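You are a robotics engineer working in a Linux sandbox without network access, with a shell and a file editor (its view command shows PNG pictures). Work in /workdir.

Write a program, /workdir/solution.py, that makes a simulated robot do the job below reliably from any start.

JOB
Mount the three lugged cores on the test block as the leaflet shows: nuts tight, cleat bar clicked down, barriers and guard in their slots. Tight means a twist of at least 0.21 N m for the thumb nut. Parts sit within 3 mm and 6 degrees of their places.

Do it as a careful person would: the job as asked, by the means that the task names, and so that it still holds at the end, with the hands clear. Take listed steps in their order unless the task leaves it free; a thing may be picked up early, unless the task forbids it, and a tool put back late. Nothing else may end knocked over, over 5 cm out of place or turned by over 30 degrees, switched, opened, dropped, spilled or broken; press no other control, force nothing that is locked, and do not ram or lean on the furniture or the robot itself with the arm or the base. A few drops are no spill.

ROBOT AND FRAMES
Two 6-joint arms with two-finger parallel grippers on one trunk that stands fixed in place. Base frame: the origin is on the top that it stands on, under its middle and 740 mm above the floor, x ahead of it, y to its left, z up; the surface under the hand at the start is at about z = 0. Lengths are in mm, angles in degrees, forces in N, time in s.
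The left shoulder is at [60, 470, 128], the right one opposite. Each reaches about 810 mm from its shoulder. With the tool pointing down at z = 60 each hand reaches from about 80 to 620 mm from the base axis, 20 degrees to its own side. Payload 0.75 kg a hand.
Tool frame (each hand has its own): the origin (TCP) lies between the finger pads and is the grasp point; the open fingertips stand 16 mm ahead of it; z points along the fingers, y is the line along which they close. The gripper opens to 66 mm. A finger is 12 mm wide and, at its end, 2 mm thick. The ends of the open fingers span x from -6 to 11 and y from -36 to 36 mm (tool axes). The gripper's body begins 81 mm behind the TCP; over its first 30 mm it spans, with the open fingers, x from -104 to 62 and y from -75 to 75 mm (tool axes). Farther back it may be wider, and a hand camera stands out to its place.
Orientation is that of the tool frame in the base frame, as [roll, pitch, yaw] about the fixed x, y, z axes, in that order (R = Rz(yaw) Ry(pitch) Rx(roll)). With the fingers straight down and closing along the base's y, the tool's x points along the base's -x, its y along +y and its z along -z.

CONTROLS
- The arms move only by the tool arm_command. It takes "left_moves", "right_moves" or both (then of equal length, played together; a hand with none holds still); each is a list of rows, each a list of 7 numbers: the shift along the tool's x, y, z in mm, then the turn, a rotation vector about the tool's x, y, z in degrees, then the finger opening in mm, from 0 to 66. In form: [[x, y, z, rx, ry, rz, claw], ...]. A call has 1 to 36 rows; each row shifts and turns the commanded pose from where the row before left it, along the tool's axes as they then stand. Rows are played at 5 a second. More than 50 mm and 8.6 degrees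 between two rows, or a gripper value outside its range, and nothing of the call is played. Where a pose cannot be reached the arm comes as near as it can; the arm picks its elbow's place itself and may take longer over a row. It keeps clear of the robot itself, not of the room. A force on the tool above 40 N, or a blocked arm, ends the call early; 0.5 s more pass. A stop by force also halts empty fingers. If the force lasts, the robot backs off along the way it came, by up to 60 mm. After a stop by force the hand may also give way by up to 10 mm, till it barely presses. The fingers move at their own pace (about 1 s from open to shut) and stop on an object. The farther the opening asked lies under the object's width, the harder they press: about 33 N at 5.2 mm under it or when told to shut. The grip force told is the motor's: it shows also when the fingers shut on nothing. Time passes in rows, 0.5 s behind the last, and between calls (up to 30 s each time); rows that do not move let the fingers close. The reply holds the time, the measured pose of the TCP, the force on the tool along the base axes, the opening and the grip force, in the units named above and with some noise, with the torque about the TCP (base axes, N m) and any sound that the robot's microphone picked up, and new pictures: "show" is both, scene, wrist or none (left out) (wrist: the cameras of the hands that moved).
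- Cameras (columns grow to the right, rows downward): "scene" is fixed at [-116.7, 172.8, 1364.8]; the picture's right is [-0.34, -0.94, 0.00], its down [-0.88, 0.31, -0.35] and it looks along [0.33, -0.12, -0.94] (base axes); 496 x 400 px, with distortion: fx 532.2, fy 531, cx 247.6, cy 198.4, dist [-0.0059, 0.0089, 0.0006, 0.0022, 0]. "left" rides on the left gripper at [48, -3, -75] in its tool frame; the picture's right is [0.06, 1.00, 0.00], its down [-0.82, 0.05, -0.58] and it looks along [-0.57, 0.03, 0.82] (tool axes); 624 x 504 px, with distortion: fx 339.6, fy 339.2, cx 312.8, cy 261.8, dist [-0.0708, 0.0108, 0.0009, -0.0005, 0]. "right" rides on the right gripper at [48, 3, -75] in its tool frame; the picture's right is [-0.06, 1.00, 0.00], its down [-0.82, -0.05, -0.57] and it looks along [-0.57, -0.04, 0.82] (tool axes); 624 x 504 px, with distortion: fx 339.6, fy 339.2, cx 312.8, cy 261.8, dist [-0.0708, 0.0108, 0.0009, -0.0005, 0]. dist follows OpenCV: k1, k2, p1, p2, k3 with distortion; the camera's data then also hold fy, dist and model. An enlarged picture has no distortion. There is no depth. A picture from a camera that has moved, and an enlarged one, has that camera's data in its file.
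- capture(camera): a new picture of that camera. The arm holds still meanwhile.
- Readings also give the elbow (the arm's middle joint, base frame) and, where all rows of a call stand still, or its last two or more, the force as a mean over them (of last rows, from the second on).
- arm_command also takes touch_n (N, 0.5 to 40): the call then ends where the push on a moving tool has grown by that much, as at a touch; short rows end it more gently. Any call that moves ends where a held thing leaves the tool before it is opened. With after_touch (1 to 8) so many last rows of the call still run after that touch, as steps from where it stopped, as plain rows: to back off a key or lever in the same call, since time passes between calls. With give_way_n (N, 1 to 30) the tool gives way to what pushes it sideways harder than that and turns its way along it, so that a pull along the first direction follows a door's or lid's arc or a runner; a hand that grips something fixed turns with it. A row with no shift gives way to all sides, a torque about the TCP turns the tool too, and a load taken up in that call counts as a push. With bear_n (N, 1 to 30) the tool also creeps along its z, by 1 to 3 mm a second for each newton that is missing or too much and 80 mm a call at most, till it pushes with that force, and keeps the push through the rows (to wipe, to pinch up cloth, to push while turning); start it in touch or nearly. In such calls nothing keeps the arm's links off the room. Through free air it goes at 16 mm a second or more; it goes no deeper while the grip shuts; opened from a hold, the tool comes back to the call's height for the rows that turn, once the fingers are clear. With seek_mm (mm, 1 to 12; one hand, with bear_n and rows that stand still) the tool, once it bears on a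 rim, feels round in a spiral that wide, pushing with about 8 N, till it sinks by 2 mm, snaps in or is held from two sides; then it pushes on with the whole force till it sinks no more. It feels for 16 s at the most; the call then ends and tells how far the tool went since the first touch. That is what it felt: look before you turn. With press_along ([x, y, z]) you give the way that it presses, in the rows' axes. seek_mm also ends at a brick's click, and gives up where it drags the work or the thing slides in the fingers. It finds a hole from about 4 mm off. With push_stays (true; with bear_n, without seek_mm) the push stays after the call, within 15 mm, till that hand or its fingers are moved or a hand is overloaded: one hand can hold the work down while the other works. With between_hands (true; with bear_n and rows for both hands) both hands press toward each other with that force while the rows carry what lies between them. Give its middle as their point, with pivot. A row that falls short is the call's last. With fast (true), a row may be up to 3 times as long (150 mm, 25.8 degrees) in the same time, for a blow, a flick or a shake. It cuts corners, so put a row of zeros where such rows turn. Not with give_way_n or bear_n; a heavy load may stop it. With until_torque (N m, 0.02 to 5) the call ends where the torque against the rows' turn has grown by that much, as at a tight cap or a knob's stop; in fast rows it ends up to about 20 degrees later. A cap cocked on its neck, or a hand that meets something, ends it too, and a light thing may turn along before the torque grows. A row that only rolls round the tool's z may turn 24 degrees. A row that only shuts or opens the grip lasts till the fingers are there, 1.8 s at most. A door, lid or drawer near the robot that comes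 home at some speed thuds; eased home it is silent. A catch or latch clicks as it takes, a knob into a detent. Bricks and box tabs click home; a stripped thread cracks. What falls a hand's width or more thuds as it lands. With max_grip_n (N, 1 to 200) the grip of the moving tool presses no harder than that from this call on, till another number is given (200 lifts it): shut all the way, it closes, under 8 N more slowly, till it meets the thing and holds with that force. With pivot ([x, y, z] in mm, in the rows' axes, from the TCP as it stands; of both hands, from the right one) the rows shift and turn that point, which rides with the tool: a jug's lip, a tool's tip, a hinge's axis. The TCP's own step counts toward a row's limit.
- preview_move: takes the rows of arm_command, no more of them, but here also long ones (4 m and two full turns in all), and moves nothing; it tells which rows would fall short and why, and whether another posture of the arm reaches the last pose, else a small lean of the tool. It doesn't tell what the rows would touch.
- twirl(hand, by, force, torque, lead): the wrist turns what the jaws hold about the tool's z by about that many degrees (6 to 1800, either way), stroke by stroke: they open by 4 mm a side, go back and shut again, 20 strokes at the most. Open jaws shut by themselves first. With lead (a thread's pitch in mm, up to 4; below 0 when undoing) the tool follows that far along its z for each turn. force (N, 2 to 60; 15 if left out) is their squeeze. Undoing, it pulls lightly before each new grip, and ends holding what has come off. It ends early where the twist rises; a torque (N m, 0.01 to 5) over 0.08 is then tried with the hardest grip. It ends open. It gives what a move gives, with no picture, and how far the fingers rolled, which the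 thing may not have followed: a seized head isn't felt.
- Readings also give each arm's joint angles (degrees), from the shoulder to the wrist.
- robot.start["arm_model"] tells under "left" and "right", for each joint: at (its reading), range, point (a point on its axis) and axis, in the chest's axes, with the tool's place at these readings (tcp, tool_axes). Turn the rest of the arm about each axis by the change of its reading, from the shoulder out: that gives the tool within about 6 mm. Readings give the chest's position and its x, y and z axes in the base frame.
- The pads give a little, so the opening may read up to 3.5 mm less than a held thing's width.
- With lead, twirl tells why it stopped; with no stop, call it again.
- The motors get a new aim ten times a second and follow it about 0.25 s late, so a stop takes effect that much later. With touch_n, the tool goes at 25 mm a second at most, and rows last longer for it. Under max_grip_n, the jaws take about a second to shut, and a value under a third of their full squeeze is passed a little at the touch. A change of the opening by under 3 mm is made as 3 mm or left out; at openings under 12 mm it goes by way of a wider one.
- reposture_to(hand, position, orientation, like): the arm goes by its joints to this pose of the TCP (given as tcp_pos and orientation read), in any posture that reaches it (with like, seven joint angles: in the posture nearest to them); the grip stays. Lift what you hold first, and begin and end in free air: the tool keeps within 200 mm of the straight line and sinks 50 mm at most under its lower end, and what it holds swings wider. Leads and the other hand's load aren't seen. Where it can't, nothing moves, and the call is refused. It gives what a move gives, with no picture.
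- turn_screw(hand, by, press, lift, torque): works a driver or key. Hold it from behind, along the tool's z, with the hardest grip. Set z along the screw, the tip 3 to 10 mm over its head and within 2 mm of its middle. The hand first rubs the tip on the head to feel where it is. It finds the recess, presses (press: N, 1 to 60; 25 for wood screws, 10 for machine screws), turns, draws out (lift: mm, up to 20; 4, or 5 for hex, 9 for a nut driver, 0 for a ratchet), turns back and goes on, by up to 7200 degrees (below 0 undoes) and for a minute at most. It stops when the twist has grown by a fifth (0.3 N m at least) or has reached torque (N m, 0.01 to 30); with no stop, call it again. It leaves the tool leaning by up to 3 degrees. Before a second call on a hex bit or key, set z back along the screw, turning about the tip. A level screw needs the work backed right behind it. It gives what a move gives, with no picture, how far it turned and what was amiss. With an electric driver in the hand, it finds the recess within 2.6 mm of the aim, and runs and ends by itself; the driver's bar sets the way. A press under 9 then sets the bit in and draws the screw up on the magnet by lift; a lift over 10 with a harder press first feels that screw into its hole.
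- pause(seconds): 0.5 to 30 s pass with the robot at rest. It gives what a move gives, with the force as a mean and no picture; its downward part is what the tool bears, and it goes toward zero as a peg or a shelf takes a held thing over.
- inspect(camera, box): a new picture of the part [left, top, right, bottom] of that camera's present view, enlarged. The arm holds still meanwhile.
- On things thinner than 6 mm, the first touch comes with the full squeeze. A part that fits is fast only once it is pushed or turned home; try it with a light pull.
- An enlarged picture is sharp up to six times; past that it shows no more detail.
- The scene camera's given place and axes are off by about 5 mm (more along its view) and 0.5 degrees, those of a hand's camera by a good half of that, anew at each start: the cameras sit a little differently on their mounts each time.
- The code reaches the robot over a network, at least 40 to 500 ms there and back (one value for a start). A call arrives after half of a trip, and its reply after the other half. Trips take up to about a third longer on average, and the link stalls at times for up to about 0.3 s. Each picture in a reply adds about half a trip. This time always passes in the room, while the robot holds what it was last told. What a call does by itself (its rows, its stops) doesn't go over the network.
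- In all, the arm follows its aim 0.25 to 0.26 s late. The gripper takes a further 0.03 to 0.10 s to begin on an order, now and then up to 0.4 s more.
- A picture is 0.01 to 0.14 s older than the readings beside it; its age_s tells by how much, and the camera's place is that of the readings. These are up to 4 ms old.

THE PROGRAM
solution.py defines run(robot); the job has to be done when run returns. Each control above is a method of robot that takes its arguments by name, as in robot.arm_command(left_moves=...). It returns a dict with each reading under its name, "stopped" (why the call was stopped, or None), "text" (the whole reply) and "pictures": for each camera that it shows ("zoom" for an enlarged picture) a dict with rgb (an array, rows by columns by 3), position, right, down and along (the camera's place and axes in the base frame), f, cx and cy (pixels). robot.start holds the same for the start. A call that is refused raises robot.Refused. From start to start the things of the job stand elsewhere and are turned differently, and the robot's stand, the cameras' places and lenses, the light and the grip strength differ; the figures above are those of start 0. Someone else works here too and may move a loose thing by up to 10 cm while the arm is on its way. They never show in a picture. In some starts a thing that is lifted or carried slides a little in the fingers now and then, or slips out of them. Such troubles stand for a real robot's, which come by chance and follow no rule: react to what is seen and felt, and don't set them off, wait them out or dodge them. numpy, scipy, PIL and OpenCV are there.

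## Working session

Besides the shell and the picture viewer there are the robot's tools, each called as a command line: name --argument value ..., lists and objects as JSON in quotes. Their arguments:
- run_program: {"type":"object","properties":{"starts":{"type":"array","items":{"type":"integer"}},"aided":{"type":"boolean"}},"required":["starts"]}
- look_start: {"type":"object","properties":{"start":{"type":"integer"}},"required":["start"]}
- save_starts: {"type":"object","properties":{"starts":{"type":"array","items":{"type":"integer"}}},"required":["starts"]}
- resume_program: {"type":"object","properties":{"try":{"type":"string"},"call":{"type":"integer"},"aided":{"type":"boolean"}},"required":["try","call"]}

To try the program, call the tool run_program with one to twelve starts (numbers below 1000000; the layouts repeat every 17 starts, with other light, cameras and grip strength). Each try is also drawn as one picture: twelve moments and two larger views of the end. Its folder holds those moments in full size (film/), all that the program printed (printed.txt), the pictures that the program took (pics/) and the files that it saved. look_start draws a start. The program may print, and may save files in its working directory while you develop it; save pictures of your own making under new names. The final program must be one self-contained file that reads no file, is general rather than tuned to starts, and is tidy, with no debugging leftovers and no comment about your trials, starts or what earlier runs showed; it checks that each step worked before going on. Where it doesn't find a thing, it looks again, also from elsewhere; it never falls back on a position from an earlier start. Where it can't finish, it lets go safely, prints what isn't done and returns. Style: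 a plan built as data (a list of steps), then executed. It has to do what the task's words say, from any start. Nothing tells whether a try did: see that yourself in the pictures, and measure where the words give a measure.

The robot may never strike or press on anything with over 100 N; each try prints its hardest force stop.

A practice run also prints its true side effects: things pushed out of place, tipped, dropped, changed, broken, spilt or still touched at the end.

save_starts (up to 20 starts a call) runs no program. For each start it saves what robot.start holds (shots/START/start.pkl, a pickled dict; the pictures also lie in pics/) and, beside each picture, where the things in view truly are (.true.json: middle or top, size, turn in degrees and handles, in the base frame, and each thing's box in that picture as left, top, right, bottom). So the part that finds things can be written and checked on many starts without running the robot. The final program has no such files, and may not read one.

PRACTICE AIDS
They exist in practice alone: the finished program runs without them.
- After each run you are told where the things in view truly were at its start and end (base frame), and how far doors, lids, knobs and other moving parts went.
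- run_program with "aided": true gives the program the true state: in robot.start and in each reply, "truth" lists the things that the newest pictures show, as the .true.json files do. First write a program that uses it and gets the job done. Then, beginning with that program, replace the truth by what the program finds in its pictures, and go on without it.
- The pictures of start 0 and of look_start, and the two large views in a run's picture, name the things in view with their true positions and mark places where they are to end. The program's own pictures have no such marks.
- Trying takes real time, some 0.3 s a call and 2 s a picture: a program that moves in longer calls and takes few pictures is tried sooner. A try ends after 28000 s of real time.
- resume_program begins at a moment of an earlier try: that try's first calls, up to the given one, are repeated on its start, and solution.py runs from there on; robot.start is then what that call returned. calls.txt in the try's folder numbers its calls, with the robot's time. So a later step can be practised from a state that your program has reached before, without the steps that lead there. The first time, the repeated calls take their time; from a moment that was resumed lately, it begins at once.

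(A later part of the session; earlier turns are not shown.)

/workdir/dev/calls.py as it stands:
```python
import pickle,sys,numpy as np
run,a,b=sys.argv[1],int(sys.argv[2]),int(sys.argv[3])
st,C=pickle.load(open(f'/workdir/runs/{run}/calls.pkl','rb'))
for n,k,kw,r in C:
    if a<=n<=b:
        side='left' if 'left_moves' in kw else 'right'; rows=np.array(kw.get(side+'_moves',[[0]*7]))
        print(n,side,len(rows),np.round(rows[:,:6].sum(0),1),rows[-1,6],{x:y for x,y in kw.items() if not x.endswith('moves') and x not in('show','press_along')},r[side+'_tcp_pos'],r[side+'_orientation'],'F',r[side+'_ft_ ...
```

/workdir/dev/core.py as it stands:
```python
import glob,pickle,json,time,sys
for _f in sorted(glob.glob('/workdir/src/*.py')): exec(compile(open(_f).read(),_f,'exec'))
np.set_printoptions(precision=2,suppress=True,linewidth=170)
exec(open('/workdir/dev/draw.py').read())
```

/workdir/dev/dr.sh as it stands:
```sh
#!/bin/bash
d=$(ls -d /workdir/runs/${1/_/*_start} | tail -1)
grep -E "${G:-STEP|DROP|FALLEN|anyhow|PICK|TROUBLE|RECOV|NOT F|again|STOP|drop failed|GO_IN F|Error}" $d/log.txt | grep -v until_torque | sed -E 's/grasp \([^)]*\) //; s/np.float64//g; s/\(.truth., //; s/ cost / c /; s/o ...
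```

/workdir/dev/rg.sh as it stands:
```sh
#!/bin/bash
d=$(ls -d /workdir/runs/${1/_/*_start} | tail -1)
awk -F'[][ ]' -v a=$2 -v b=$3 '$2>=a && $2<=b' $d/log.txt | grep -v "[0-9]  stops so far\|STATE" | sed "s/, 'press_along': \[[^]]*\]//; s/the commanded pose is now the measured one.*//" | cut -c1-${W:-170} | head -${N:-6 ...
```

```bash
cd /workdir && W=200 N=70 dev/rg.sh 051_207 58 125; cat src/e_parts.py
```

```text
[59 203]  part (-0.8 0.1 -0.8 -0.2 0.0 0.0) 90 90
[61 206]  part (-0.1 -0.0 0.2 -0.1 0.1 -0.0) 86 87
[65 213]  settled 3 el 150 (0.3 -0.1 0.1) (-0.6 -0.1 0.3)
[67 217]  lowered -0.6 True F [1.2, -0.7, 3.8]
[71 223]  hold (0.1 0.5 -1.4 0.7 -0.1 -0.4) 71 76 w 16.9
[72 226] DROP red core (240.5 -350.8 68.5 | 13.3 t0.1)
[73 227] TROUBLE in move : the red core slipped out of the fingers
[74 230] STEP red core on its stud
[84 263]  anyhow red core* [78, 81, 84] 70 (145.3 -382.9 12.5 | 19.0 t116.2) 187 351
[84 263] FALLEN red core (159.1 -403.6 16.0) -> None True ('truth', [([388.0, -152.0, 9.0], 0), ([235.0, -220.0, 9.0], 0), ([156.0, -377.0, 10.0], 103)])
[120 382] TROUBLE in mount : the red core wasn't found
[120 382] STEP red core on its stud
# ---------------------------------------------------------------------------------------- parts

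ROUGH = 5.0


@dataclass(eq=False)
class Grasp:
    """The tool's pose in a part's frame, the part's width there, and how awkward that hold is.

    One that costs ROUGH or more will do to move a part about, but not to fit it.
    """
    pose: np.ndarray
    width: float
    cost: float


def grasps_at(point, yaw, width, pitches, cost=0.0, rolls=(0,), depth=5.0, ahead=3.0):
    """Holds that pinch a point so deep inside the fingertips, with the tool leaning in various ways."""
    return [Grasp(level(*point, yaw) @ DOWN @ turn(0, roll) @ turn(1, pitch)
                  @ shift(-ahead, 0, depth - abs(roll) / 6 - FINGER_TIP),
                  width, cost + abs(pitch) / 25 + ROUGH * bool(roll))
            for pitch in sorted({sign * pitch for pitch in pitches for sign in (-1, 1)}) for roll in rolls]


@dataclass
class Pinch:
    """Holds for a fallen part: the fingers close along a frame's y axis and come from any side."""
    frame: np.ndarray
    width: float
    cost: float = 0.0
    depth: float = 5.0
    aheads: tuple = (3.0,)
    pitches: tuple = tuple(np.arange(0, 360, 7.5))

    def grasps(self):
        return [Grasp(self.frame @ turn(2, yaw) @ DOWN @ turn(1, pitch) @ shift(-ahead, 0, self.depth - FINGER_TIP),
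                      self.width, self.cost) for yaw, pitch, ahead in grid((0, 180), self.pitches, self.aheads)]


@dataclass
class Fallen:
    """What it takes to set a part upright again: its edges as seen from any side, the holds that it
    offers, and the turns in which it may be let go on the way, the upright one first."""
    shape: Shape
    pinches: list
    turns: list

    @cached_property
    def grasps(self):
        body = solids([(np.eye(4), self.shape.boxes)])
        return [grasp for pinch in self.pinches for grasp in pinch.grasps()
                if clearance(solids([(grasp.pose, gripper_boxes(round(grasp.width) + 2))]), body) > 0]

    @cached_property
    def rests(self):
        """The part on the table in each of those turns, above the origin."""
        middle = self.shape.outer_box[0].mean(0)
        poses = [turned @ shift(*-middle) for turned in self.turns]
        return [shift(z=-self.shape.heights(pose)[0]) @ pose for pose in poses]


@dataclass(eq=False)
class Kind:
    """A sort of part.

    period: it looks the same after this turn. least_score, least_share: of a colour match that is
    worth a closer look, and of its edges that this has to meet. entry: how far above its place it
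    meets the block. lead: its point that has to go in first. yaw_play: how exactly it has to be
    turned for that. clear: how far above a grasp the fingertips are clear of it. lookalikes: poses
    relative to it that a picture may be taken for.
    """
    name: str
    shape: Shape
    grasps: list
    fallen: Fallen
    period: float
    least_score: float
    least_share: float
    count: int = 1
    entry: float = 0.0
    lead: tuple = (0, 0, 0)
    yaw_play: float = 1.0
    clear: float = 16.0
    lookalikes: list = field(default_factory=list)

    @property
    def middle(self):
        return self.shape.outer_box[0].mean(0)

    @property
    def yaws(self):
        return np.arange(0, self.period, 6 if self.period > 90 else 90)

    def edges_at(self, pose):
        return self.shape if tilt_of(pose) < 15 else self.fallen.shape

    def accepts(self, fit):
        return fit.share > self.least_share and fit.met > 25

    def turns(self, pose):
        return [pose @ turn(2, yaw) for yaw in np.arange(0, 360, self.period)]

    def nearest_turn(self, pose, like):
        """The same placing of the part, described by the frame that is nearest to another."""
        yaw = yaw_of(inverse(pose) @ like)
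        return pose @ turn(2, yaw if self is NUT else yaw - wrap(yaw, self.period))


@dataclass(eq=False)
class Part:
    """One part: its pose if that is known, and the name of the step that has mounted it, if one has."""
    kind: Kind
    pose: np.ndarray = None
    mounted: str = ""
    doubtful: bool = False
    fallen: bool = False
    last_seen: np.ndarray = None
    failed_holds: list = field(default_factory=list)


LEANS = (0, 8, 14, 20, 27, 34, 40, 46, 52)
ALONG_X, ALONG_Z, TIP_CORNERS = turn(2, 90), turn(0, 90), (0.4, 3.8, 7.3)
CORE_GRASPS = [grasp for y, yaw, cost in ((-2, 90, 0), (-2, -90, 2.5), (-32, 90, ROUGH), (-32, -90, ROUGH))
               for grasp in grasps_at((0, y, 9), yaw, 18, LEANS, cost, rolls=(0, -12, 12))]
CORE_PINCHES = [Pinch(shift(0, y, 9) @ turn(1, roll) @ ALONG_X, 14 if y > 10 else 18, abs(y + 10) / 20, 2.5,
                      pitches=(0, -18, 18, -36, 36)) for y, roll in grid((-2, -32, -66, 31), np.arange(0, 360, 10))]
LUG_PINCHES = [Pinch(shift(0, LUG_HOLE, 2) @ ALONG_X, 21, 5, 3), Pinch(shift(0, LUG_HOLE, 2) @ ALONG_Z, 4, 5, 3)]
CORE_LOOKALIKES = [about((0, -32.25, 9), turn(2, yaw) @ turn(1, roll))
                   for yaw, roll in grid((0, 180), range(0, 360, 30))]
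CORE_TURNS = [turn(1, roll) for roll in (0, 35, -35, 100, -100, 130, -130, 180)]
NUT_GRASPS = [replace(grasp, cost=grasp.cost + ramp(grasp.pose[0, 2], 0.4, 0.8))
              for grasp in grasps_at((0, 0, 12), 0, 29, (*LEANS, 24, 30), ahead=1)]
CORES = {paint: Kind(f"{paint} core", core_shape(paint), CORE_GRASPS,
                     Fallen(fallen_core_shape(paint), CORE_PINCHES + LUG_PINCHES, CORE_TURNS),
                     360, 0.55, 0.75, entry=18, lead=(0, 40, 0), yaw_play=0.6, lookalikes=CORE_LOOKALIKES)
         for paint in PHASES}
NUT = Kind("thumb nut", nut_shape(), NUT_GRASPS,
           Fallen(nut_shape(),
                  [Pinch(shift(z=12), 29, depth=4), Pinch(shift(z=9.5), 29, 0.3, 3),
                   Pinch(shift(z=2.5), 18, 4, 2, TIP_CORNERS), Pinch(shift(z=9) @ ALONG_Z, 18, 1.5, 2, pitches=(0,))],
                  [turn(0, roll) for roll in (0, 90, 180)]),
           6, 0.55, 0.75, count=3, entry=3, yaw_play=5, lookalikes=[about((0, 0, 12), turn(0, 180))])
BAR = Kind("cleat bar", bar_shape(),
           grasps_at((0, 0, 20), 0, 16, LEANS, depth=4) + grasps_at((0, 0, 20), 90, 44, LEANS, 2, depth=4),
           Fallen(fallen_bar_shape(),
                  [Pinch(shift(z=18.5) @ ALONG_X, 44, depth=4), Pinch(shift(z=20), 16, depth=4),
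                   Pinch(shift(z=12) @ ALONG_Z, 24, 0.5, 3), Pinch(shift(z=5.5), 22, 0.5, 3),
                   Pinch(shift(60, 0, 5.5) @ ALONG_Z, 11, 2, 3), Pinch(shift(60, 0, 5.5), 22, 2, 3)],
                  [turn(0, roll) for roll in (0, 45, 90, 140, 180)]),
           180, 0.6, 0.68, entry=12, yaw_play=0.6, clear=13,
           lookalikes=[about((0, 0, 5.5), turn(0, roll)) for roll in range(45, 360, 45)])
BARRIER = Kind("barrier", barrier_shape(), grasps_at((0, 0, 42), 90, 4, LEANS, depth=9),
               Fallen(fallen_barrier_shape(),
                      [Pinch(shift(z=30) @ ALONG_X, 4, depth=-12),
                       *(Pinch(shift(0, y, 30) @ ALONG_Z, 60, 1 + abs(y) / 20, 0.7, TIP_CORNERS)
                         for y in (0, -24, 24))],
                      [np.eye(4), turn(0, 90), turn(1, 90)]),
               180, 0.3, 0.55, count=2, entry=14, clear=30, lookalikes=[about((0, 0, 30), turn(0, 90))])
GUARD = Kind("guard", guard_shape(), grasps_at((0, 0, 82), 0, 16, LEANS) + grasps_at((0, 0, 82), 90, 50, LEANS, 2),
             Fallen(fallen_guard_shape(),
                    [Pinch(shift(z=83) @ ALONG_X, 50), Pinch(shift(z=83), 16),
                     Pinch(shift(OUTER_SLOT, 0, 33) @ ALONG_X, 4, 3, -10)],
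                    [turn(0, roll) for roll in (0, 90, 140, 180)]),
             180, 0.55, 0.75, entry=14, yaw_play=0.3, clear=20)
HOLDER = Kind("holder", holder_shape(), [], None, 180, 0.4, 0.55)
KINDS = (GUARD, HOLDER, BARRIER, BAR, *CORES.values(), NUT)
BLOCK, LEAFLET = block_shape(), leaflet_shape()
BLOCK_PAINTS = np.array([box for x in PHASES.values()
                         for box in ([(x - 15, -37, 12), (x + 15, -7, 13)],
                                     [(x - 13, STUD_Y - 13, 27), (x + 13, STUD_Y + 13, 33)])])

WORK_ROOM = np.array([[(-135, -100, 0), (135, 100, 120)]], float)
TABLE_LOW, TABLE_HIGH = (-80, -680), (680, 680)
STAND = np.array([[(-45, -45, 0), (45, 45, 80)], [(-175, -55, 640), (-55, 55, 770)]]
                 + [[(-38 - 0.3 * z, -22, z + 80), (22 - 0.3 * z, 22, z + 140)] for z in range(0, 560, 60)]
                 + [box for y in (-470, 470) for box in ([(-45, y - 105, 0), (165, y + 105, 25)],
                                                         [(-150, y - 55, 0), (130, y + 55, 75)])], float)
```

```bash
cd /workdir/dev && python3 show.py 051_207 76 84 n=3 && ls ../runs/051_start207/ | head -20
```

```text
Traceback (most recent call last):
  File "/workdir/dev/show.py", line 12, in <module>
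    p=load(run,int(a)); best={}
  File "/workdir/dev/show.py", line 4, in load
    d=pickle.load(open(f'{run}/p/{n}.pkl','rb')); p=Picture({**d['data'],'rgb':cv2.imdecode(d['jpg'],1)},d['table']); p.pose=d['pose']; p.hidden=cv2.imdecode(d['hidden'],0); p.d=d; return p
                  ~~~~^^^^^^^^^^^^^^^^^^^^^^^^^
FileNotFoundError: [Errno 2] No such file or directory: '/workdir/runs/051_start207/p/76.pkl'
```

```bash
cd /workdir/dev && ls ../runs/051_start207/p | sort -n | tr '\n' ' '; cat show.py
```

```text
0.pkl s122.pkl s3.pkl s31.pkl s76.pkl 5.pkl 7.pkl 9.pkl 11.pkl 13.pkl 15.pkl 18.pkl 20.pkl 23.pkl 25.pkl 27.pkl 29.pkl 33.pkl 36.pkl 38.pkl 40.pkl 42.pkl 45.pkl 47.pkl 49.pkl 51.pkl 54.pkl 56.pkl 59.pkl 61.pkl 71.pkl 78.pkl 81.pkl 84.pkl 86.pkl 88.pkl 90.pkl 93.pkl 95.pkl 97.pkl 99.pkl 102.pkl 105.pkl 108.pkl 110.pkl 112.pkl 114.pkl 117.pkl 120.pkl 124.pkl 127.pkl 130.pkl 132.pkl 134.pkl 136.pkl 139.pkl 141.pkl 143.pkl 145.pkl 148.pkl 151.pkl 154.pkl 156.pkl 158.pkl 160.pkl 163.pkl 166.pkl from core import *
SH={k.name:k.shape for k in KINDS}; SH['block']=BLOCK; SH.update({k.name+'*':k.fallen.shape for k in KINDS if k.fallen})
def load(run,n):
    d=pickle.load(open(f'{run}/p/{n}.pkl','rb')); p=Picture({**d['data'],'rgb':cv2.imdecode(d['jpg'],1)},d['table']); p.pose=d['pose']; p.hidden=cv2.imdecode(d['hidden'],0); p.d=d; return p
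def rundir(r): return sorted(glob.glob(f'/workdir/runs/{r}'.replace('_','*_start')))[-1] if '_' in r else r
if __name__=='__main__':
    # show.py 014_0 52 54 ... [raw] [crop=x0,y0,x1,y1] [n=3]
    import os; os.system('rm -f /workdir/v/a.png'); ims=[]; opt=dict(a.split('=') for a in sys.argv if '=' in a)
    for a in sys.argv[1:]:
        if '=' in a: continue
        if '_' in a: run=rundir(a); F=pickle.load(open(run+'/fits.pkl','rb')); continue
        p=load(run,int(a)); best={}
        for f in F:
            if f[0]==int(a) and f[1] in SH and (f[1] not in best or f[5]>=best[f[1]][5]): best[f[1]]=f
        s=float(opt.get('s',1)); im=draw(p,[] if 'raw' in opt else [(SH[f[1]],f[3],[(SH[o],T) for o,T in f[6] if o in SH]) for f in best.values()],s,gain=float(opt.get('gain',1.2)))
        if 'crop' in opt: x0,y0,x1,y1=[int(int(v)*s) for v in opt['crop'].split(',')]; im=im[y0:y1,x0:x1].copy()
        cv2.putText(im,a+' '+' '.join(f'{f[5]}/{f[4]}' for f in best.values()),(4,16),0,.5,(0,255,255),1); ims.append(im)
    n=int(opt.get('n',min(3,len(ims)))); z=float(opt.get('z',1)); sheet(ims,n,(int(ims[0].shape[1]*z),int(ims[0].shape[0]*z)))
```

```bash
cd /workdir/dev && python3 show.py 051_207 78 81 84 n=3 z=0.8 && echo ok
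```

```text
ok
```

View /workdir/v/a.png

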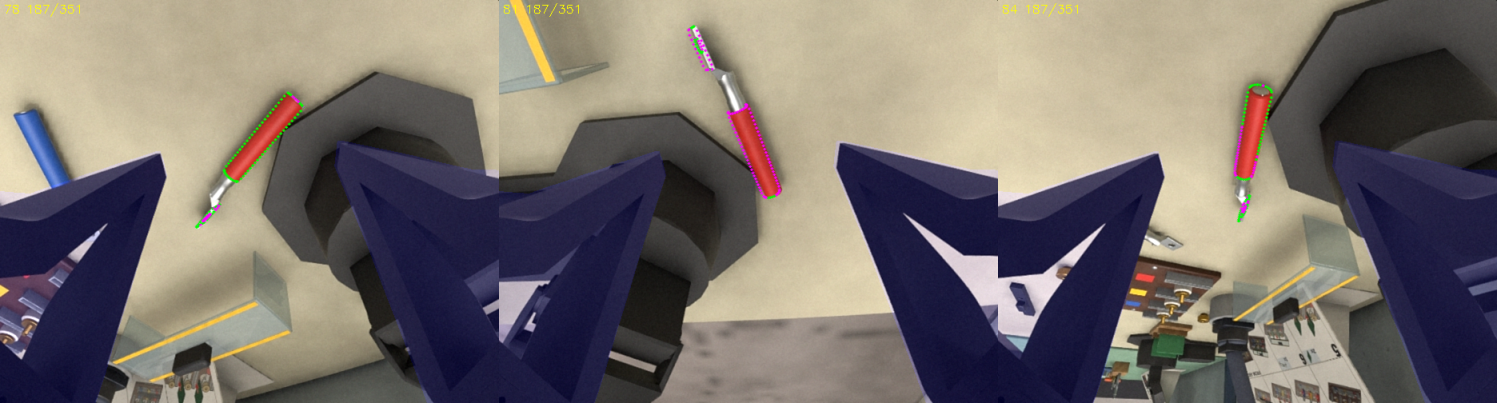

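```bash
cd /workdir && sed -n 150,426p src/b_vision.py
```

```text
        self.fill(np.add(low, chamfer), np.subtract(high, chamfer))

    def fill(self, low, high):
        self.boxes = np.concatenate([self.boxes, [[low, high]]])

    @property
    def bulk(self):
        """Boxes that take in the whole thing."""
        return self.boxes + [[-self.skin], [self.skin]]

    @property
    def outer_box(self):
        return np.array([[self.bulk.min((0, 1)), self.bulk.max((0, 1))]])

    def paint(self, paint, weight, xs, ys, z):
        """Spots that show a paint, or with a weight below zero, that don't."""
        points = grid(xs, ys, [z])
        self.spots += [(paint, weight / len(points), point) for point in points]

    @property
    def main_paints(self):
        totals = {}
        for paint, weight, _ in self.spots:
            totals[paint] = totals.get(paint, 0) + max(weight, 0)
        return [paint for paint, total in totals.items() if total > 0.25]

    def heights(self, pose):
        """The heights of the lowest and the highest edge point."""
        z = apply(pose, self.table[:, :3])[:, 2]
        girth = self.table[:, 19] * np.sqrt(np.maximum(1 - (self.table[:, 3:6] @ pose[2, :3]) ** 2, 0))
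        return (z - girth).min(), (z + girth).max()

    def edges(self, eye):
        """Edge points, their outward directions and which of them face an eye."""
        points, tangent, out, _, first, second = np.split(self.table[:, :18], 6, axis=1)
        outline, radius = self.table[:, 18] > 0, self.table[:, 19:]
        ray = points - eye
        across = ray - tangent * np.sum(ray * tangent, 1, keepdims=True)
        sine = np.minimum(radius / np.linalg.norm(across, axis=1, keepdims=True), 0.9)
        side = unit(np.cross(tangent, ray)) * np.sqrt(1 - sine ** 2) - unit(across) * sine
        a, b = -np.sum(unit(ray) * first, 1), -np.sum(unit(ray) * second, 1)
        facing = np.where(outline, a * b < 0, np.minimum(a, b) > 0.12) | (radius[:, 0] > 0)
        return points + radius * side, np.where(radius > 0, side, out), facing

    def covers(self, eye, points, grow):
        """Which points lie behind this thing, as seen from an eye."""
        ray = eye - points
        length = np.linalg.norm(ray, axis=1)
        ray = unit(ray) + 1e-9
        a = (self.boxes[:, None, 0] - grow - points) / ray
        b = (self.boxes[:, None, 1] + grow - points) / ray
        enter, leave = np.minimum(a, b).max(2), np.maximum(a, b).min(2)
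        return ((leave > np.maximum(enter, 1.5)) & (enter < length)).any(0)


@dataclass
class Fit:
    """A pose fitted to pictures: how many edge points were in view, and how many were met."""
    pose: np.ndarray
    seen: int = 0
    met: int = 0
    information: np.ndarray = None

    @property
    def share(self):
        return self.met / max(self.seen, 1)

    @property
    def merit(self):
        return self.met * self.share

    def pixels_from(self, pose):
        """About how many pixels the edges lie from where another pose has them."""
        twist = between(pose, self.pose)
        return 0.8 * np.sqrt(twist @ self.information @ twist / max(self.met, 1))


def seen_from(information, frame):
    """The information about a thing's pose, from what is known along the axes of a frame on it."""
    axes, to_frame = frame[:3, :3].T, np.zeros((6, 6))
    to_frame[:3, :3] = to_frame[3:, 3:] = axes
    to_frame[:3, 3:] = axes @ np.cross(np.eye(3), frame[:3, 3]).T * np.pi / 180
    return to_frame.T @ information @ to_frame


def edges_in_view(shape, pose, picture, others=()):
    """Rows, points, pixels and pixel normals of the shape's edge points that a picture shows."""
    to_camera = inverse(picture.pose) @ pose
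    eye = inverse(to_camera)[:3, 3]
    points, out, facing = shape.edges(eye)
    rows = np.flatnonzero(facing)
    seen = apply(to_camera, points[rows])
    rows = rows[(seen[:, 2] > 15) & picture.shows(picture.project(seen))]
    rows = rows[~shape.covers(eye, points[rows], -0.3)]
    for other, place in others:
        there = inverse(place)
        rows = rows[~other.covers(apply(there, picture.pose[:3, 3]), apply(there @ pose, points[rows]), 1.0)]
    points = points[rows]
    pixels, ahead, outside = (picture.project(apply(to_camera, points + 0.1 * d))
                              for d in (NONE, shape.table[rows, 3:6], out[rows]))
    normals = unit(ahead - pixels)[:, ::-1] * (1, -1)
    normals *= np.where(np.sum(normals * (outside - pixels), 1) < 0, -1, 1)[:, None]
    return rows, points, pixels, normals


def nearest_steps(picture, pixels, normals, steps, reach):
    """Offset along each normal to the likeliest colour step of the expected kind, and its strength."""
    offsets = np.arange(-reach - 1.5, reach + 1.6, 0.5)
    line = pixels[:, None] + offsets[:, None] * normals[:, None]
    aside = (normals[:, ::-1] * (1, -1))[:, None]
    profile = sum(picture.colours(line + k * aside) for k in (-1, 0, 1)) / 3
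    change, offsets = profile[:, :-4] - profile[:, 4:], offsets[2:-2]
    height = np.where(steps.any(1)[:, None], np.sum(change * steps[:, None], 2), np.linalg.norm(change, axis=2))
    strength = height / (np.linalg.norm(profile[:, :-4] + profile[:, 4:], axis=2) / 2 + 60)
    peak = np.zeros(height.shape, bool)
    peak[:, 1:-1] = (height[:, 1:-1] >= height[:, :-2]) & (height[:, 1:-1] > height[:, 2:])
    merit = np.sqrt(np.where(peak & (strength > 0.04), strength, 0)) * np.exp(-0.5 * (offsets / reach) ** 2)
    i, j = np.arange(len(pixels)), merit.argmax(1).clip(1, len(offsets) - 2)
    before, top, after = height[i, j - 1], height[i, j], height[i, j + 1]
    fine = np.clip(0.5 * (before - after) / np.minimum(before - 2 * top + after, -1e-6), -1, 1)
    return offsets[j] + 0.5 * fine, np.where(merit[i, j] > 0, strength[i, j], 0)


def edge_jacobian(picture, to_camera, points, normals):
    """Pixels along the normals for each mm and degree that the thing moves along its own axes."""
    seen = apply(to_camera, points)
    pixels = picture.project(seen)
    slope = np.stack([np.sum((picture.project(seen + 0.01 * axis) - pixels) * normals, 1) / 0.01
                      for axis in to_camera[:3, :3].T], 1)
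    return pixels, np.c_[slope, np.cross(points, slope) * np.pi / 180]


def fit_shape(shape, pictures, guess, prior, reaches=(8, 5, 3, 2), others=(), start=None):
    """Moves a shape from a guess, which is as sure as the prior, onto the edges in the pictures."""
    pose = guess if start is None else start
    for reach in reaches:
        matches = []
        for picture in pictures:
            rows, points, pixels, normals = edges_in_view(shape, pose, picture, others)
            if len(rows):
                offsets, strength = nearest_steps(picture, pixels, normals, shape.table[rows, 9:12], reach)
                matches.append((picture, points, pixels + offsets[:, None] * normals, normals, strength))
        if not matches:
            return Fit(pose)
        strength = np.concatenate([match[4] for match in matches])
        for limit in np.geomspace(1.5 * reach, max(reach / 2.5, 1.1), 3):
            errors, slopes = [], []
            for picture, points, targets, normals, _ in matches:
                pixels, slope = edge_jacobian(picture, inverse(picture.pose) @ pose, points, normals)
                errors.append(np.sum((targets - pixels) * normals, 1))
                slopes.append(slope)
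            errors, slopes = np.concatenate(errors), np.concatenate(slopes)
            weights = (np.minimum(strength / 0.12, 1) * np.maximum(1 - (errors / limit) ** 2, 0) ** 2
                       / max(0.8, limit / 2.5) ** 2)
            information = slopes.T @ (slopes * weights[:, None])
            pull = slopes.T @ (weights * errors) - prior @ between(guess, pose)
            pose = pose @ to_pose(np.linalg.solve(information + prior, pull))
    return Fit(pose, len(errors), int(np.sum((strength > 0) & (abs(errors) < 1.1))), information)


# --------------------------------------------------------------------------------- colour search

def paint_scores(shape, picture, low, high, step, yaws, z):
    """Scores of a level shape at each yaw and place of a grid, and how much of it is in view."""
    border = int(max(np.hypot(*point[:2]) for _, _, point in shape.spots) / step) + 2
    counts = np.round(np.subtract(high, low) / step).astype(int) + 1
    xs, ys = (low[k] + step * np.arange(-border, counts[k] + border) for k in (0, 1))
    layers = {}
    for paint, height in {(paint, point[2]) for paint, _, point in shape.spots}:
        pixels = picture.pixels(grid(xs, ys, [z + height])).reshape(len(xs), len(ys), 2).astype(np.float32)
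        shown = picture.shows(pixels).astype(np.float32)
        layers[paint, height] = np.stack([cv2.remap(picture.paints[paint].astype(np.float32), pixels, None,
                                                    cv2.INTER_LINEAR) * shown, shown])
    sums = np.zeros((len(yaws), 2, *counts), np.float32)
    for total, yaw in zip(sums, yaws):
        places = apply(turn(2, yaw), [point for _, _, point in shape.spots])[:, :2]
        for (paint, weight, point), (i, j) in zip(shape.spots, np.round(places / step).astype(int) + border):
            layer = layers[paint, point[2]][:, i:i + counts[0], j:j + counts[1]]
            total += np.float32([weight, max(weight, 0)])[:, None, None] * layer
    return sums[:, 0], sums[:, 1]


def find_shape(shape, picture, low, high, step, yaws, z=0.0, count=1):
    """The likeliest level poses of a shape between two corners, each with its score, best first."""
    def rate(*area):
        score, shown = paint_scores(shape, picture, *area, z)
        return score / (0.3 + 0.7 * np.maximum(shown, 0.3))

    scores, turns, found = rate(low, high, step, yaws), np.arange(-4, 5), []
    for _ in range(count):
        k, i, j = np.unravel_index(scores.argmax(), scores.shape)
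        corner, fine_yaws = np.add(low, (step * (i - 1), step * (j - 1))), yaws[k] + turns
        fine = rate(corner, corner + 2 * step, step / 3, fine_yaws)
        fine = cv2.blur(fine.transpose(1, 2, 0), (3, 3)).transpose(2, 0, 1) - 1e-4 * abs(turns)[:, None, None]
        m, a, b = np.unravel_index(fine.argmax(), fine.shape)
        found.append((float(fine.max()), level(*corner + np.multiply((a, b), step / 3), z, fine_yaws[m])))
        near = int(26 / step)
        scores[:, max(i - near, 0):i + near + 1, max(j - near, 0):j + near + 1] = -1
    return sorted(found, key=lambda item: -item[0])


def paint_at(pictures, paint, points):
    """How well the pictures that have a clear view of each point agree that it shows a paint."""
    total = views = 0
    for picture in pictures:
        pixels = picture.pixels(points)
        u, v = np.moveaxis(np.round(pixels).astype(int).clip(0, (picture.width - 1, picture.height - 1)), -1, 0)
        clear = picture.shows(pixels)
        total, views = total + clear * picture.paints[paint][v, u], views + clear
    return (total / np.maximum(views, min(len(pictures), 2))) ** 2


def paint_blobs(shape, pictures, low, high):
    """Paints and points of the patches of a box that show one of a shape's paints, largest first."""
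    axes = [np.arange(a, b + 1, 4) for a, b in zip(low, high)]
    points, blobs = grid(*axes), []
    for paint in shape.main_paints:
        painted = paint_at(pictures, paint, points).reshape([len(axis) for axis in axes]) > 0.3
        labels = ndimage.label(painted, np.ones((3, 3, 3)))[0].ravel()
        blobs += [(paint, points[labels == label]) for label in np.flatnonzero(np.bincount(labels) > 7) if label]
    return sorted(blobs, key=lambda blob: -len(blob[1]))


def poses_on_blob(shape, pictures, blob, rests, count=70, swarm=1600):
    """Differing poses that put a shape's paints where the pictures have them.

    A swarm of poses climbs toward a better match; half of them lie in one of the given ways on the
    table, and the others in any way.
    """
    random, middle = np.random.default_rng(0), shape.outer_box[0].mean(0)
    paints, weights, spots = (np.array(column) for column in zip(*shape.spots))
    spots, level_ones = spots - middle, np.arange(swarm) < swarm // 2

    def rate(turns, places):
        points = places[:, None] + spots @ turns.transpose(0, 2, 1)
        lowest = (places[:, None, 2] + turns[:, 2] @ (corners_of(shape.boxes).reshape(-1, 3) - middle).T).min(1)
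        return np.minimum(lowest + 2, 0) / 20 + sum(
            paint_at(pictures, paint, points[:, paints == paint]) @ weights[paints == paint] for paint in set(paints))

    lying = np.array([turn(2, random.uniform(0, 360)) @ rests[k % len(rests)] for k in range(swarm)])
    turns = np.where(level_ones[:, None, None], lying[:, :3, :3], Rotation.random(swarm, random).as_matrix())
    anchors = random.choice(spots[(paints == blob[0]) & (weights > 0)], swarm)
    places = random.choice(blob[1], swarm) - (turns @ anchors[..., None])[..., 0]
    places[level_ones, 2] = lying[level_ones, 2] @ np.r_[middle, 1]
    scores, freedom = rate(turns, places), np.where(level_ones[:, None], (12, 12, 0, 0, 0, 20), (9, 9, 9, 15, 15, 15))
    for scale in np.geomspace(1, 0.1, 30):
        steps = random.normal(size=(swarm, 6)) * freedom * scale
        tried = Rotation.from_rotvec(steps[:, 3:], degrees=True).as_matrix() @ turns, places + steps[:, :3]
        rated = rate(*tried)
        better = rated > scores
        turns[better], places[better], scores[better] = tried[0][better], tried[1][better], rated[better]
    marks, poses = np.c_[places / 14, turns[..., 2] / 0.3], []
    while len(poses) < count and scores.max() > 0.1:
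        best = scores.argmax()
        poses.append(shift(*places[best] - turns[best] @ middle))
        poses[-1][:3, :3] = turns[best]
        scores[np.linalg.norm(marks - marks[best], axis=1) < 1] = 0
    return poses


def fit_anyhow(shape, pictures, starts, lookalikes, others):
    """The best fit from many starts, tried again from all round that one; overlaps count against a fit."""
    random, middle = np.random.default_rng(0), shift(*shape.outer_box[0].mean(0))
    prior, around = seen_from(sureness(10, 20), middle), solids([(pose, other.boxes) for other, pose in others])

    def merit(fit):
        room = min(clearance(solids([(fit.pose, shape.boxes)]), around), shape.heights(fit.pose)[0])
        return fit.merit * (1 - 0.3 * ramp(room, -1.5, -4) - 0.3 * ramp(room, 6, 12))

    fits = [fit_shape(shape, pictures, start, prior, (12, 8, 5, 3, 2), others) for start in starts]
    best = max(fits, key=merit, default=Fit(np.eye(4)))
    fits += [fit_shape(shape, pictures, best.pose @ alike, prior, (8, 5, 3, 2), others) for alike in lookalikes]
    for _ in range(3):
        fits.sort(key=merit, reverse=True)
        fits += [fit_shape(shape, pictures, fit.pose @ middle @ to_pose(random.normal(size=6) * (2, 2, 2, 8, 8, 8))
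                           @ inverse(middle), prior, (8, 5, 3, 2, 2), others) for fit in fits[:4] * 2]
    return max(fits, key=merit, default=best)
```

```bash
cd /workdir && cat dev/slips.py; cat dev/t18.py; cat dev/off.py; cat dev/sm.py
```

```text
"""experiment: the real job, with a forced slip in the chosen steps"""
SLIP=[None]; RNG=[None]; CHOSEN=[range(10)]; SPAN=[(10,48)]
_play=Hand.play
def play(self,rows,**o):
    if self.held and SLIP[0] is not None and not o and self.opening==0:
        if SLIP[0]<len(rows):
            k=SLIP[0]; SLIP[0]=None; w=min(self.width+8,66); part=self.held[0]
            rs=[[*map(float,r),0.] for r in rows[:k]]+[[*map(float,r),w] for r in rows[k:k+3]]+[[0]*6+[w]]*2
            self.read(self.robot.arm_command(**{f'{self.side}_moves':rs[:36]},show='none')); log('DROP',part.kind.name,P(self.tool@self.held[1]))
            self.read(self.robot.arm_command(**{f'{self.side}_moves':[[0]*6+[w]]*3},show='none'))
            self.held=None; self.opening=w; raise Trouble(f"the {part.kind.name} slipped out of the fingers")
        SLIP[0]-=len(rows)
    return _play(self,rows,**o)
Hand.play=play
def _arm(b,step):
    i=[s is step for s in PLAN].index(True); seed=int(abs(b.block[0,3])*1000)%100000
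    SLIP[0]=int(np.random.default_rng(seed+i).integers(*SPAN[0])) if i in CHOSEN[0] else None
ON_STEP.append(_arm)
wrap_fn('bring',before=lambda b,part,place,k=(): save_state(b,f'b{REC.n}') if part.fallen else None)
"""t18.py RUN STATE 'kind' pics...: offline find_fallen"""
from off import *
import show
def replay(run,state,name,nums,point=None,draw_it=False):
    d=show.rundir(run); b=load(d.split('/')[-1]+f'/state_{state}.pkl'); pics=[]
    for n in nums:
        q=show.load(d,n); p=Picture.__new__(Picture); p.__dict__.update(q.__dict__); pics.append(p)
    parts=[p for p in b.parts if p.kind.name==name and not p.mounted]; part=min(parts,key=lambda p:(p.pose is not None,not p.fallen))
    it=iter(pics); b.view=lambda *a,**k: next(it,None)
    if point is None: point=apply(pics[0].d['tool'],(-45,0,140))
    global fit_anyhow
    old=fit_anyhow; fits=[]
    def fa(*a): f=old(*a); fits.append(f); print('  fit',P(f.pose),f.met,f.seen); return f
    fit_anyhow=fa; t=time.time(); b.find_fallen(part,np.array(point,float),1); fit_anyhow=old
    print(run,name,nums,P(part.pose),part.fallen,'%.1fs'%(time.time()-t))
    if draw_it and fits:
        ims=[draw(p,[(part.kind.fallen.shape,fits[0].pose,b.things(part))],1,gain=1.2) for p in pics]; sheet(ims,3,(624,504))
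    return b,part
if __name__=='__main__':
    replay(sys.argv[1],sys.argv[2],sys.argv[3],list(map(int,sys.argv[4:])),draw_it=True)
"""offline bench from a state file"""
exec(open('/workdir/dev/core.py').read())
def P(T): return 'None' if T is None else '(%.0f %.0f %.0f | %.0f t%.0f)'%(*T[:3,3],yaw_of(T),tilt_of(T))
def TW(t): return '('+' '.join('%.1f'%x for x in t)+')'
def load(path):
    st=pickle.load(open(glob.glob('/workdir/runs/'+path)[0],'rb')); b=Bench.__new__(Bench); b.__dict__.update(st['bench']); b.robot=None; b.hands=[]
    b.parts=[Part(k) for k in KINDS for _ in range(k.count)]
    for p,d in zip(b.parts,st['parts']): p.__dict__.update(d); p.failed_holds=[]
    for d,held in zip(st['hands'],st['held']):
        h=Hand.__new__(Hand); h.__dict__.update(d); h.robot=None; h.held=held and (b.parts[held[0]],held[1]); b.hands.append(h)
    return b
def why(hand,grasp,place,obstacles,lift=None):
    lift=LIFT if lift is None else lift
    tool=place@grasp.pose
    ps=[arm_joints(hand.shoulder,shift(z=h)@tool) for h in (0,lift)]
    if any(j is None for j in ps): return 'far'
    for k,j in enumerate(ps):
        if hand.leeway(j)<0:
            r=(j-hand.offsets)*(hand.sign,1,1,1,1,1); lw=np.minimum(r-JOINT_RANGE[0],JOINT_RANGE[1]-r)
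            return 'joint%d@%d'%(lw.argmin(),k)
    if height_over_table(tool,grasp.width)<1: return 'table'
    op=min(grasp.width+8,OPEN); arms=[hand.bodies(j,op) for j in ps]
    if min(clearance(solids(a[2:]),obstacles) for a in arms)<=0: return 'obst'
    if min(clearance(solids(a[4:]),solids(a[:2]))-22 for a in arms)<=0: return 'self'
    if height_over_table(tool,op)<=.5: return 'table2'
    return 'ok'
"""sm.py RUN : one line per step"""
import sys,glob,re
for d in sorted(glob.glob(f'/workdir/runs/{sys.argv[1].replace("_","*_start")}'+('' if '_' in sys.argv[1] else '_start*')),key=lambda s:int(s.split('start')[-1])):
    out=[];cur=''
    for l in open(d+'/log.txt'):
        n,t=re.match(r'\[(\d+) (\d+)\]',l).groups() if l[0]=='[' else ('','')
        b=l.split(']',1)[-1].strip()
        if b.startswith('STEP'):
            nm=b.split()[1] if 'nut' not in b else 'nut'; out.append(f'|{nm[:4]}@{n}')
        elif b.startswith('PICK'): out.append(('L' if ' left ' in b else 'R')+('r' if 'RELAY' in b else ''))
        elif b.startswith('GO_IN'): out[-1]+='+' if 'True' in b else '-'
        elif b.startswith('TIGHTEN'): out.append('T')
        elif b.startswith('TROUBLE'): out.append(f'<{n}:'+b.split(':',1)[1].strip()[:44]+'>')
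        elif b.startswith('CHECK'):
            v=[float(x) for x in re.search(r'\((.*?)\)',b).group(1).split()]
            if 'nut' not in b and (max(map(abs,v[:3]))>1.9 or max(map(abs,v[3:]))>2.5): out.append('chk'+re.search(r'\(.*?\)',b).group(0))
        elif 'STOP' in b and 'until_torque' not in b: out.append(f'[STOP{n}]')
        elif 'heard' in b and 'snap' not in b: out.append(f'[{n} '+b[b.index('heard'):][:20]+']')
        elif b.startswith('Traceback'): out.append('CRASH')
    print(d.split('/')[-1],' '.join(out)[:int(sys.argv[2]) if len(sys.argv)>2 else 900])
```

```bash
cd /workdir && G="STEP|DROP|FALLEN|PICK|TROUBLE|STOP|GO_IN F" W=190 N=90 dev/dr.sh 051_205 245 530 | cut -c1-200 | head -50
```

```text
248 DROP yellow core (101 177 54 | -81 t0.0)
249 TROUBLE in pick_up : the yellow core slipped out of the fingers
250 STEP yellow core on its stud
264 FALLEN yellow core (102 215 10.4) -> (102 214 17 | -106 t179.7) True [104.0, 216.0, 9.0], 180
264 FALLEN yellow core (32 213 16.0) -> (102 214 17 | -106 t179.7) True [104.0, 216.0, 9.0], 180
264 PICK yellow core left c 1 5 (102 214 17 | -106 t179.7) -> (330 514 16 | 90 t130.0) RELAY
280 TROUBLE in move : the left arm has no clear way
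291 STEP yellow core on its stud
293 PICK yellow core left c 3 3 (101 215 17 | -90 t179.7) -> (330 514 16 | 90 t130.0) RELAY
326 FALLEN yellow core (330 520 12.1) -> (331 513 15 | 87 t136.6) True [333.0, 522.0, 9.0], 135
326 PICK yellow core left c 0 2 (331 513 15 | 87 t136.6) -> (326 473 13 | 60 t100.0) RELAY
349  GO_IN False (-7 -24 -4 1 -0 -6.8) F [-6.2, -3.4, 37.7]
353   arm_command left [347.4, 467.5, 39.8]  5 STOP 3 (left hand): the force on the tool passed its limit at 40 N (the readings are from after the stop)
357  GO_IN False (-9 -21 -2 1 -2 -6.4) F [-6.1, 2.1, 28.6]
361   arm_command left [351.7, 466.6, 37.7]  5 STOP 5 (left hand): the force on the tool passed its limit at 40 N (the readings are from after the stop)
365  GO_IN False (-8 -24 -1 1 -1 -7.0) F [-3.0, 0.4, 24.1]
369   arm_command left [351.5, 467.3, 37.1]  4 STOP 4 (left hand): the force on the tool passed its limit at 40 N (the readings are from after the stop)
373  GO_IN False (-8 -22 0 1 -2 -7.1) F [-4.5, 0.1, 24.3]
379   arm_command left [353.0, 466.9, 36.0]  7 STOP 3 (left hand): the force on the tool passed its limit at 40 N (the readings are from after the stop)
380  GO_IN False (-15 -13 -2 0 -1 -3.8) F [0.1, -0.3, 0.1]
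386   arm_command left [353.4, 467.7, 34.7]  7 STOP 4 (left hand): the force on the tool passed its limit at 40 N (the readings are from after the stop)
387  GO_IN False (-14 -12 -1 0 -1 -4.4) F [-3.1, 0.6, 1.6]
399 TROUBLE in bring : the yellow core doesn't go into its place
399 STEP yellow core on its stud
401 PICK yellow core left c 1 1 (331 513 16 | 86 t136.6) -> (286 473 13 | 60 t100.0) RELAY
431 FALLEN yellow core (290 480 11.7) -> (286 473 12 | 61 t112.7) True [292.0, 483.0, 10.0], 103
431 PICK yellow core left c 5 3 (286 473 12 | 61 t112.7) -> (286 482 7 | -30 t35.0) RELAY
464 FALLEN yellow core (292 478 14.0) -> (290 478 10 | -30 t91.2) True [299.0, 475.0, 10.0], 90
464 PICK yellow core left c 1 3 (290 478 10 | -30 t91.2) -> (287 483 7 | -60 t35.0) RELAY
495 FALLEN yellow core (290 479 14.1) -> (285 488 -0 | -61 t0.5) False [286.0, 490.0, 9.0], 0
495 PICK yellow core left c 0 0 (285 488 0 | -61 t0.0) -> (255 48 32 | -89 t0.0) 
529 STEP blue core on its stud
```

```bash
cd /workdir && W=160 N=40 dev/rg.sh 051_205 326 358; python3 dev/calls.py 051_start205 345 354 60
```

```text
[326 741]  anyhow yellow core* [322, 324, 326] 70 (331.4 513.4 16.9 | 87.2 t136.6) 260 342
[326 741] FALLEN yellow core (330.3 520.4 12.1) -> (331.4 513.4 15.5 | 87.2 t136.6) True ('truth', [333.0, 522.0, 9.0], 135, '(331.5 518.5 10.0)')
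[326 741] PICK yellow core left grasp (-10.3 -5.0 0.3 39.0 39.0 83.7) cost 0.7 2.7 open 40 26 (331.4 513.4 15.5 | 87.2 t136.6) -> (326.3 473.6 13.0 | 60.0 t100.
[328 760]  part (-0.5 -0.9 0.0 -0.1 0.2 -0.0) 67 83
[330 762]  part (-0.7 0.1 -0.5 -0.3 0.1 0.2) 67 80
[334 768]  settled 3 el 130 (-0.1 0.4 -0.9) (0.0 0.7 0.1)
[336 770]  lowered -0.3 True F [1.5, -0.4, 3.1]
[340 776]  hold (-1.0 0.0 -1.5 0.1 -1.3 0.2) 50 69 slid 54 71 w 17.2
[342 783]  hold (1.0 0.1 -4.3 0.4 -8.0 -1.8) 28 70 slid 53 69 w 17.2
[342 783]    block  22 65 part off (-61.3 -1.1 -11.0 2.7 -0.7 -7.0)
[344 786]  hold (5.8 0.3 -3.0 1.4 -24.5 0.8) 23 69 slid 63 73 w 17.2
[344 786]    block  53 71 part off (-12.4 3.0 -2.4 13.3 1.9 -10.3)
[346 791]  hold (5.8 0.3 -3.0 1.4 -24.5 0.8) 47 59 w 17.2
[346 791]    block  47 59 part off (-14.3 -14.8 -6.8 1.2 -0.1 -3.7)
[348 794]  lowered 9.5 True F [-6.2, -3.4, 37.7]
[349 794]  hold (5.8 0.3 -3.0 1.4 -24.5 0.8) 52 58 w 17.2
[349 794]    block  52 58 part off (-7.2 -24.6 -4.4 1.3 -0.8 -6.8)
[349 794]  GO_IN False (-7.2 -24.6 -4.4 1.3 -0.8 -6.8) F [-6.2, -3.4, 37.7]
[352 797]  hold (5.8 0.3 -3.0 1.4 -24.5 0.8) 55 66 w 17.2
[352 797]    block  55 66 part off (-19.7 -6.7 -5.6 0.9 -0.6 -1.5)
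[353 798]   arm_command left [347.4, 467.5, 39.8]  5 STOP stopped in row 3 (left hand): the force on the tool passed its limit at 40 N (the readings are from af
[354 798]  hold (5.8 0.3 -3.0 1.4 -24.5 0.8) 56 65 w 17.2
[354 798]    block  56 65 part off (-19.4 -7.6 -5.2 0.9 -0.8 -1.9)
[356 802]  lowered 11.6 True F [-6.1, 2.1, 28.6]
[357 802]  hold (5.8 0.3 -3.0 1.4 -24.5 0.8) 48 59 w 17.0
[357 802]    block  48 59 part off (-9.7 -21.4 -2.3 1.3 -2.0 -6.4)
[357 802]  GO_IN False (-9.7 -21.4 -2.3 1.3 -2.0 -6.4) F [-6.1, 2.1, 28.6]
345 left 15 [-3.5 -0.4  8.7 -0.  17.  -4.1] 0.0 {} [352.2, 461.9, 35.2] [145.9, -17.2, 160.2] F [-8.5, -1.4, 19.6] T [-1.93, -1.95, -0.86] w 17.2 
347 left 6 [-4.1 -8.1 11.8  0.   0.   0. ] 0.0 {} [358.7, 458.8, 29.9] [146.0, -14.7, 160.4] F [-7.7, -1.7, 34.8] T [-2.72, -2.29, -0.72] w 17.2 
348 left 3 [-1.  -2.2  3.2  0.   0.   0. ] 0.0 {} [360.8, 457.8, 28.2] [146.0, -14.0, 160.5] F [-6.2, -3.4, 37.7] T [-2.89, -2.37, -0.58] w 17.2 
350 left 4 [ -2.4  12.2 -18.7   0.1  -1.6  -0.6] 0.0 {} [358.0, 459.9, 32.9] [146.0, -16.1, 160.2] F [-2.4, -3.7, 13.2] T [-1.73, -1.65, -0.51] w 17.2 
351 left 6 [25.1  2.2 11.6 -0.6  5.4  2.5] 0.0 {} [346.6, 467.7, 40.0] [145.0, -19.3, 160.5] F [-0.2, -10.3, 25.7] T [-3.07, -3.21, -1.17] w 17.2 
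353 left 5 [ 0.3 -8.2 18.5  0.3  2.4  0.7] 0.0 {} [347.4, 467.5, 39.8] [144.8, -18.8, 160.6] F [-4.5, 2.1, 1.6] T [-0.55, -0.65, -0.29] w 17.2 stopped in row 3 (left hand): the force on the tool passed i
```

```bash
cd /workdir/dev && python3 show.py 051_205 340 342 344 346 n=2 z=0.9 && grep -m12 -E "FOUND|PART|found" ../runs/051_start205/log.txt | cut -c1-150
```

```text
(no output)
```

View /workdir/v/a.png

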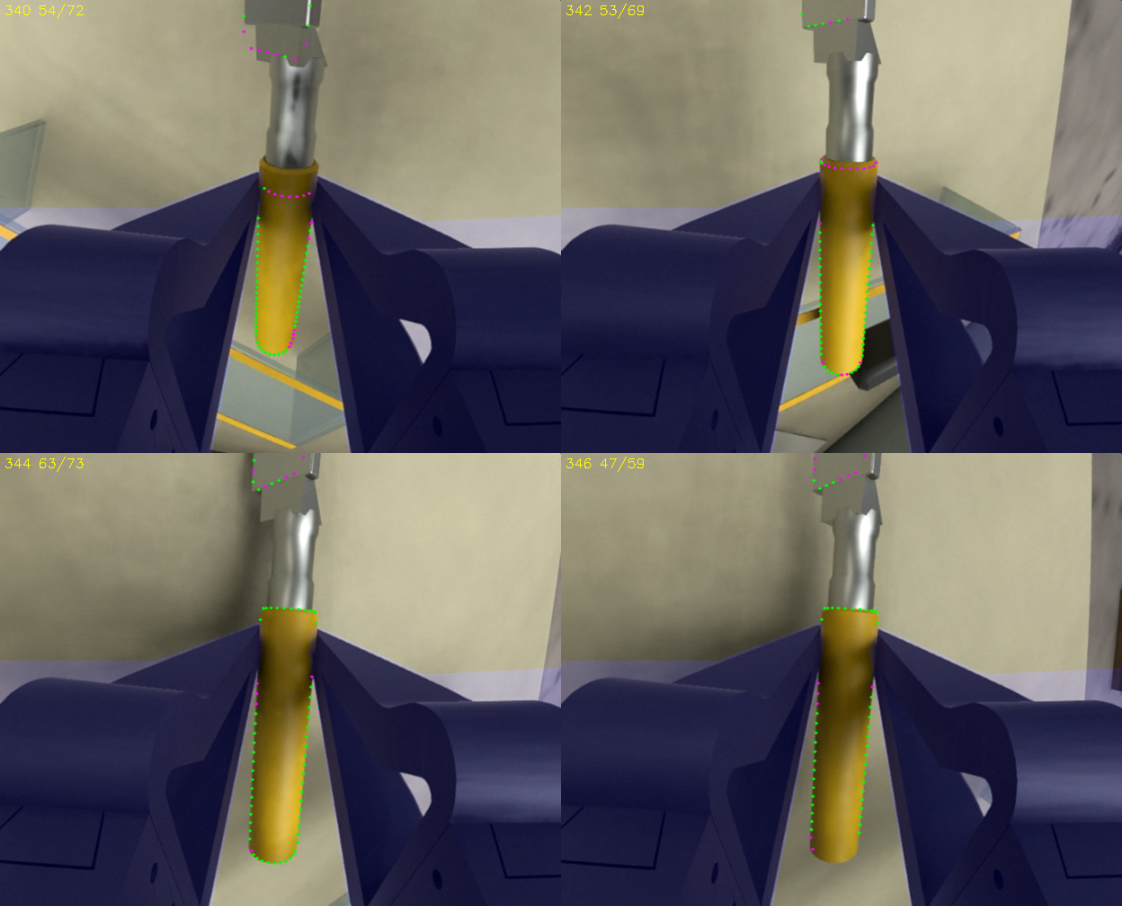

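```bash
cd /workdir && cat > dev/slides.py <<'E'
import sys,glob,re
for r in sys.argv[1:]:
  for d in sorted(glob.glob(f'/workdir/runs/{r}_start*')):
    cur=None;out=[];big=None
    for l in list(open(d+'/log.txt'))+['[0 0] PICK x']:
        b=l.split(']',1)[-1].strip()
        if b.startswith('PICK'):
            if big: out.append(f'{cur}:{big}')
            cur=b.split()[1]+'@'+l[1:l.index(' ')]+('r' if 'RELAY' in b else ''); big=None
        m=re.match(r'hold \((.*?)\)',b)
        if m:
            v=[float(x) for x in m.group(1).split()]
            if 'thumb' in cur: v[5]=0
            if max(map(abs,v[3:]))>6 or max(map(abs,v[:3]))>4.5: big='('+' '.join('%.0f'%x for x in v)+')'
    if out: print(d.split('/')[-1],' '.join(out))
E
python3 dev/slides.py 047 048 049 051 | cut -c1-400
```

```text
047_start106 guard@619:(-2 0 10 0 -0 -0)
048_start108 blue@156:(2 -0 -5 -0 -1 0)
051_start204 thumb@391:(-5 0 0 0 0 0)
051_start205 yellow@326r:(4 0 -3 1 -20 0) blue@559r:(-1 -0 -5 -2 -1 -1)
051_start206 thumb@524:(-3 0 -5 0 -1 0)
```

```bash
cd /workdir && cat dev/calls.py; grep -n "lower_to\|lowered" dev/harness.py | cut -c1-260; sed -n 1,60p src/a_geometry.py | head -80
```

```text
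import pickle,sys,numpy as np
run,a,b=sys.argv[1],int(sys.argv[2]),int(sys.argv[3])
st,C=pickle.load(open(f'/workdir/runs/{run}/calls.pkl','rb'))
for n,k,kw,r in C:
    if a<=n<=b:
        side='left' if 'left_moves' in kw else 'right'; rows=np.array(kw.get(side+'_moves',[[0]*7]))
        print(n,side,len(rows),np.round(rows[:,:6].sum(0),1),rows[-1,6],{x:y for x,y in kw.items() if not x.endswith('moves') and x not in('show','press_along')},r[side+'_tcp_pos'],r[side+'_orientation'],'F',r[side+'_ft_force'],'T',r[side+'_torque'],'w',r[side+'_grip_width'],(r['stopped'] or '')[:int(sys.argv[4]) if len(sys.argv)>4 else 300])
82:wrap_log(Hand,'lower_to',lambda r,h,z,**k: log(' lowered %.1f'%(h.tool[2,3]-z),r,'F',h.reply[h.side+'_ft_force']))
"""Mounts three lugged cores on the test block, as the leaflet shows.

The block is found from above and then serves as the target on which both arms and their cameras
are calibrated. Parts are found by colour and located by fitting edge models to the pictures.
PLAN lists the leaflet's steps; each is fetched, fitted and checked before the next one begins.
Lengths are in mm, angles in degrees, and poses are 4 x 4 matrices.
"""
import contextlib
import copy
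import itertools
from dataclasses import dataclass, field, replace
from functools import cache, cached_property

import cv2
import numpy as np
from scipy import ndimage
from scipy.optimize import least_squares
from scipy.spatial.transform import Rotation

# ------------------------------------------------------------------------------------- geometry

X, Y, Z = np.eye(3)
NONE = np.zeros(3)


def unit(v):
    v = np.asarray(v, float)
    return v / np.maximum(np.linalg.norm(v, axis=-1, keepdims=True), 1e-9)


def grid(*axes):
    """All combinations of the values along each axis, as rows."""
    return np.stack(np.meshgrid(*axes, indexing="ij"), -1).reshape(-1, len(axes)).astype(float)


def corners_of(boxes):
    return np.array([grid(*np.transpose(box)) for box in boxes])


def shift(x=0.0, y=0.0, z=0.0):
    pose = np.eye(4)
    pose[:3, 3] = x, y, z
    return pose


def turn(axis, degrees):
    """Rotation about the x, y or z axis (0, 1, 2)."""
    i, j = (axis + 1) % 3, (axis + 2) % 3
    c, s = np.cos(np.radians(degrees)), np.sin(np.radians(degrees))
    pose = np.eye(4)
    pose[i, i], pose[i, j], pose[j, i], pose[j, j] = c, -s, s, c
    return pose


def level(x, y, z, yaw):
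    return shift(x, y, z) @ turn(2, yaw)


def about(point, pose):
    """The same turn, about another point than the origin."""
```

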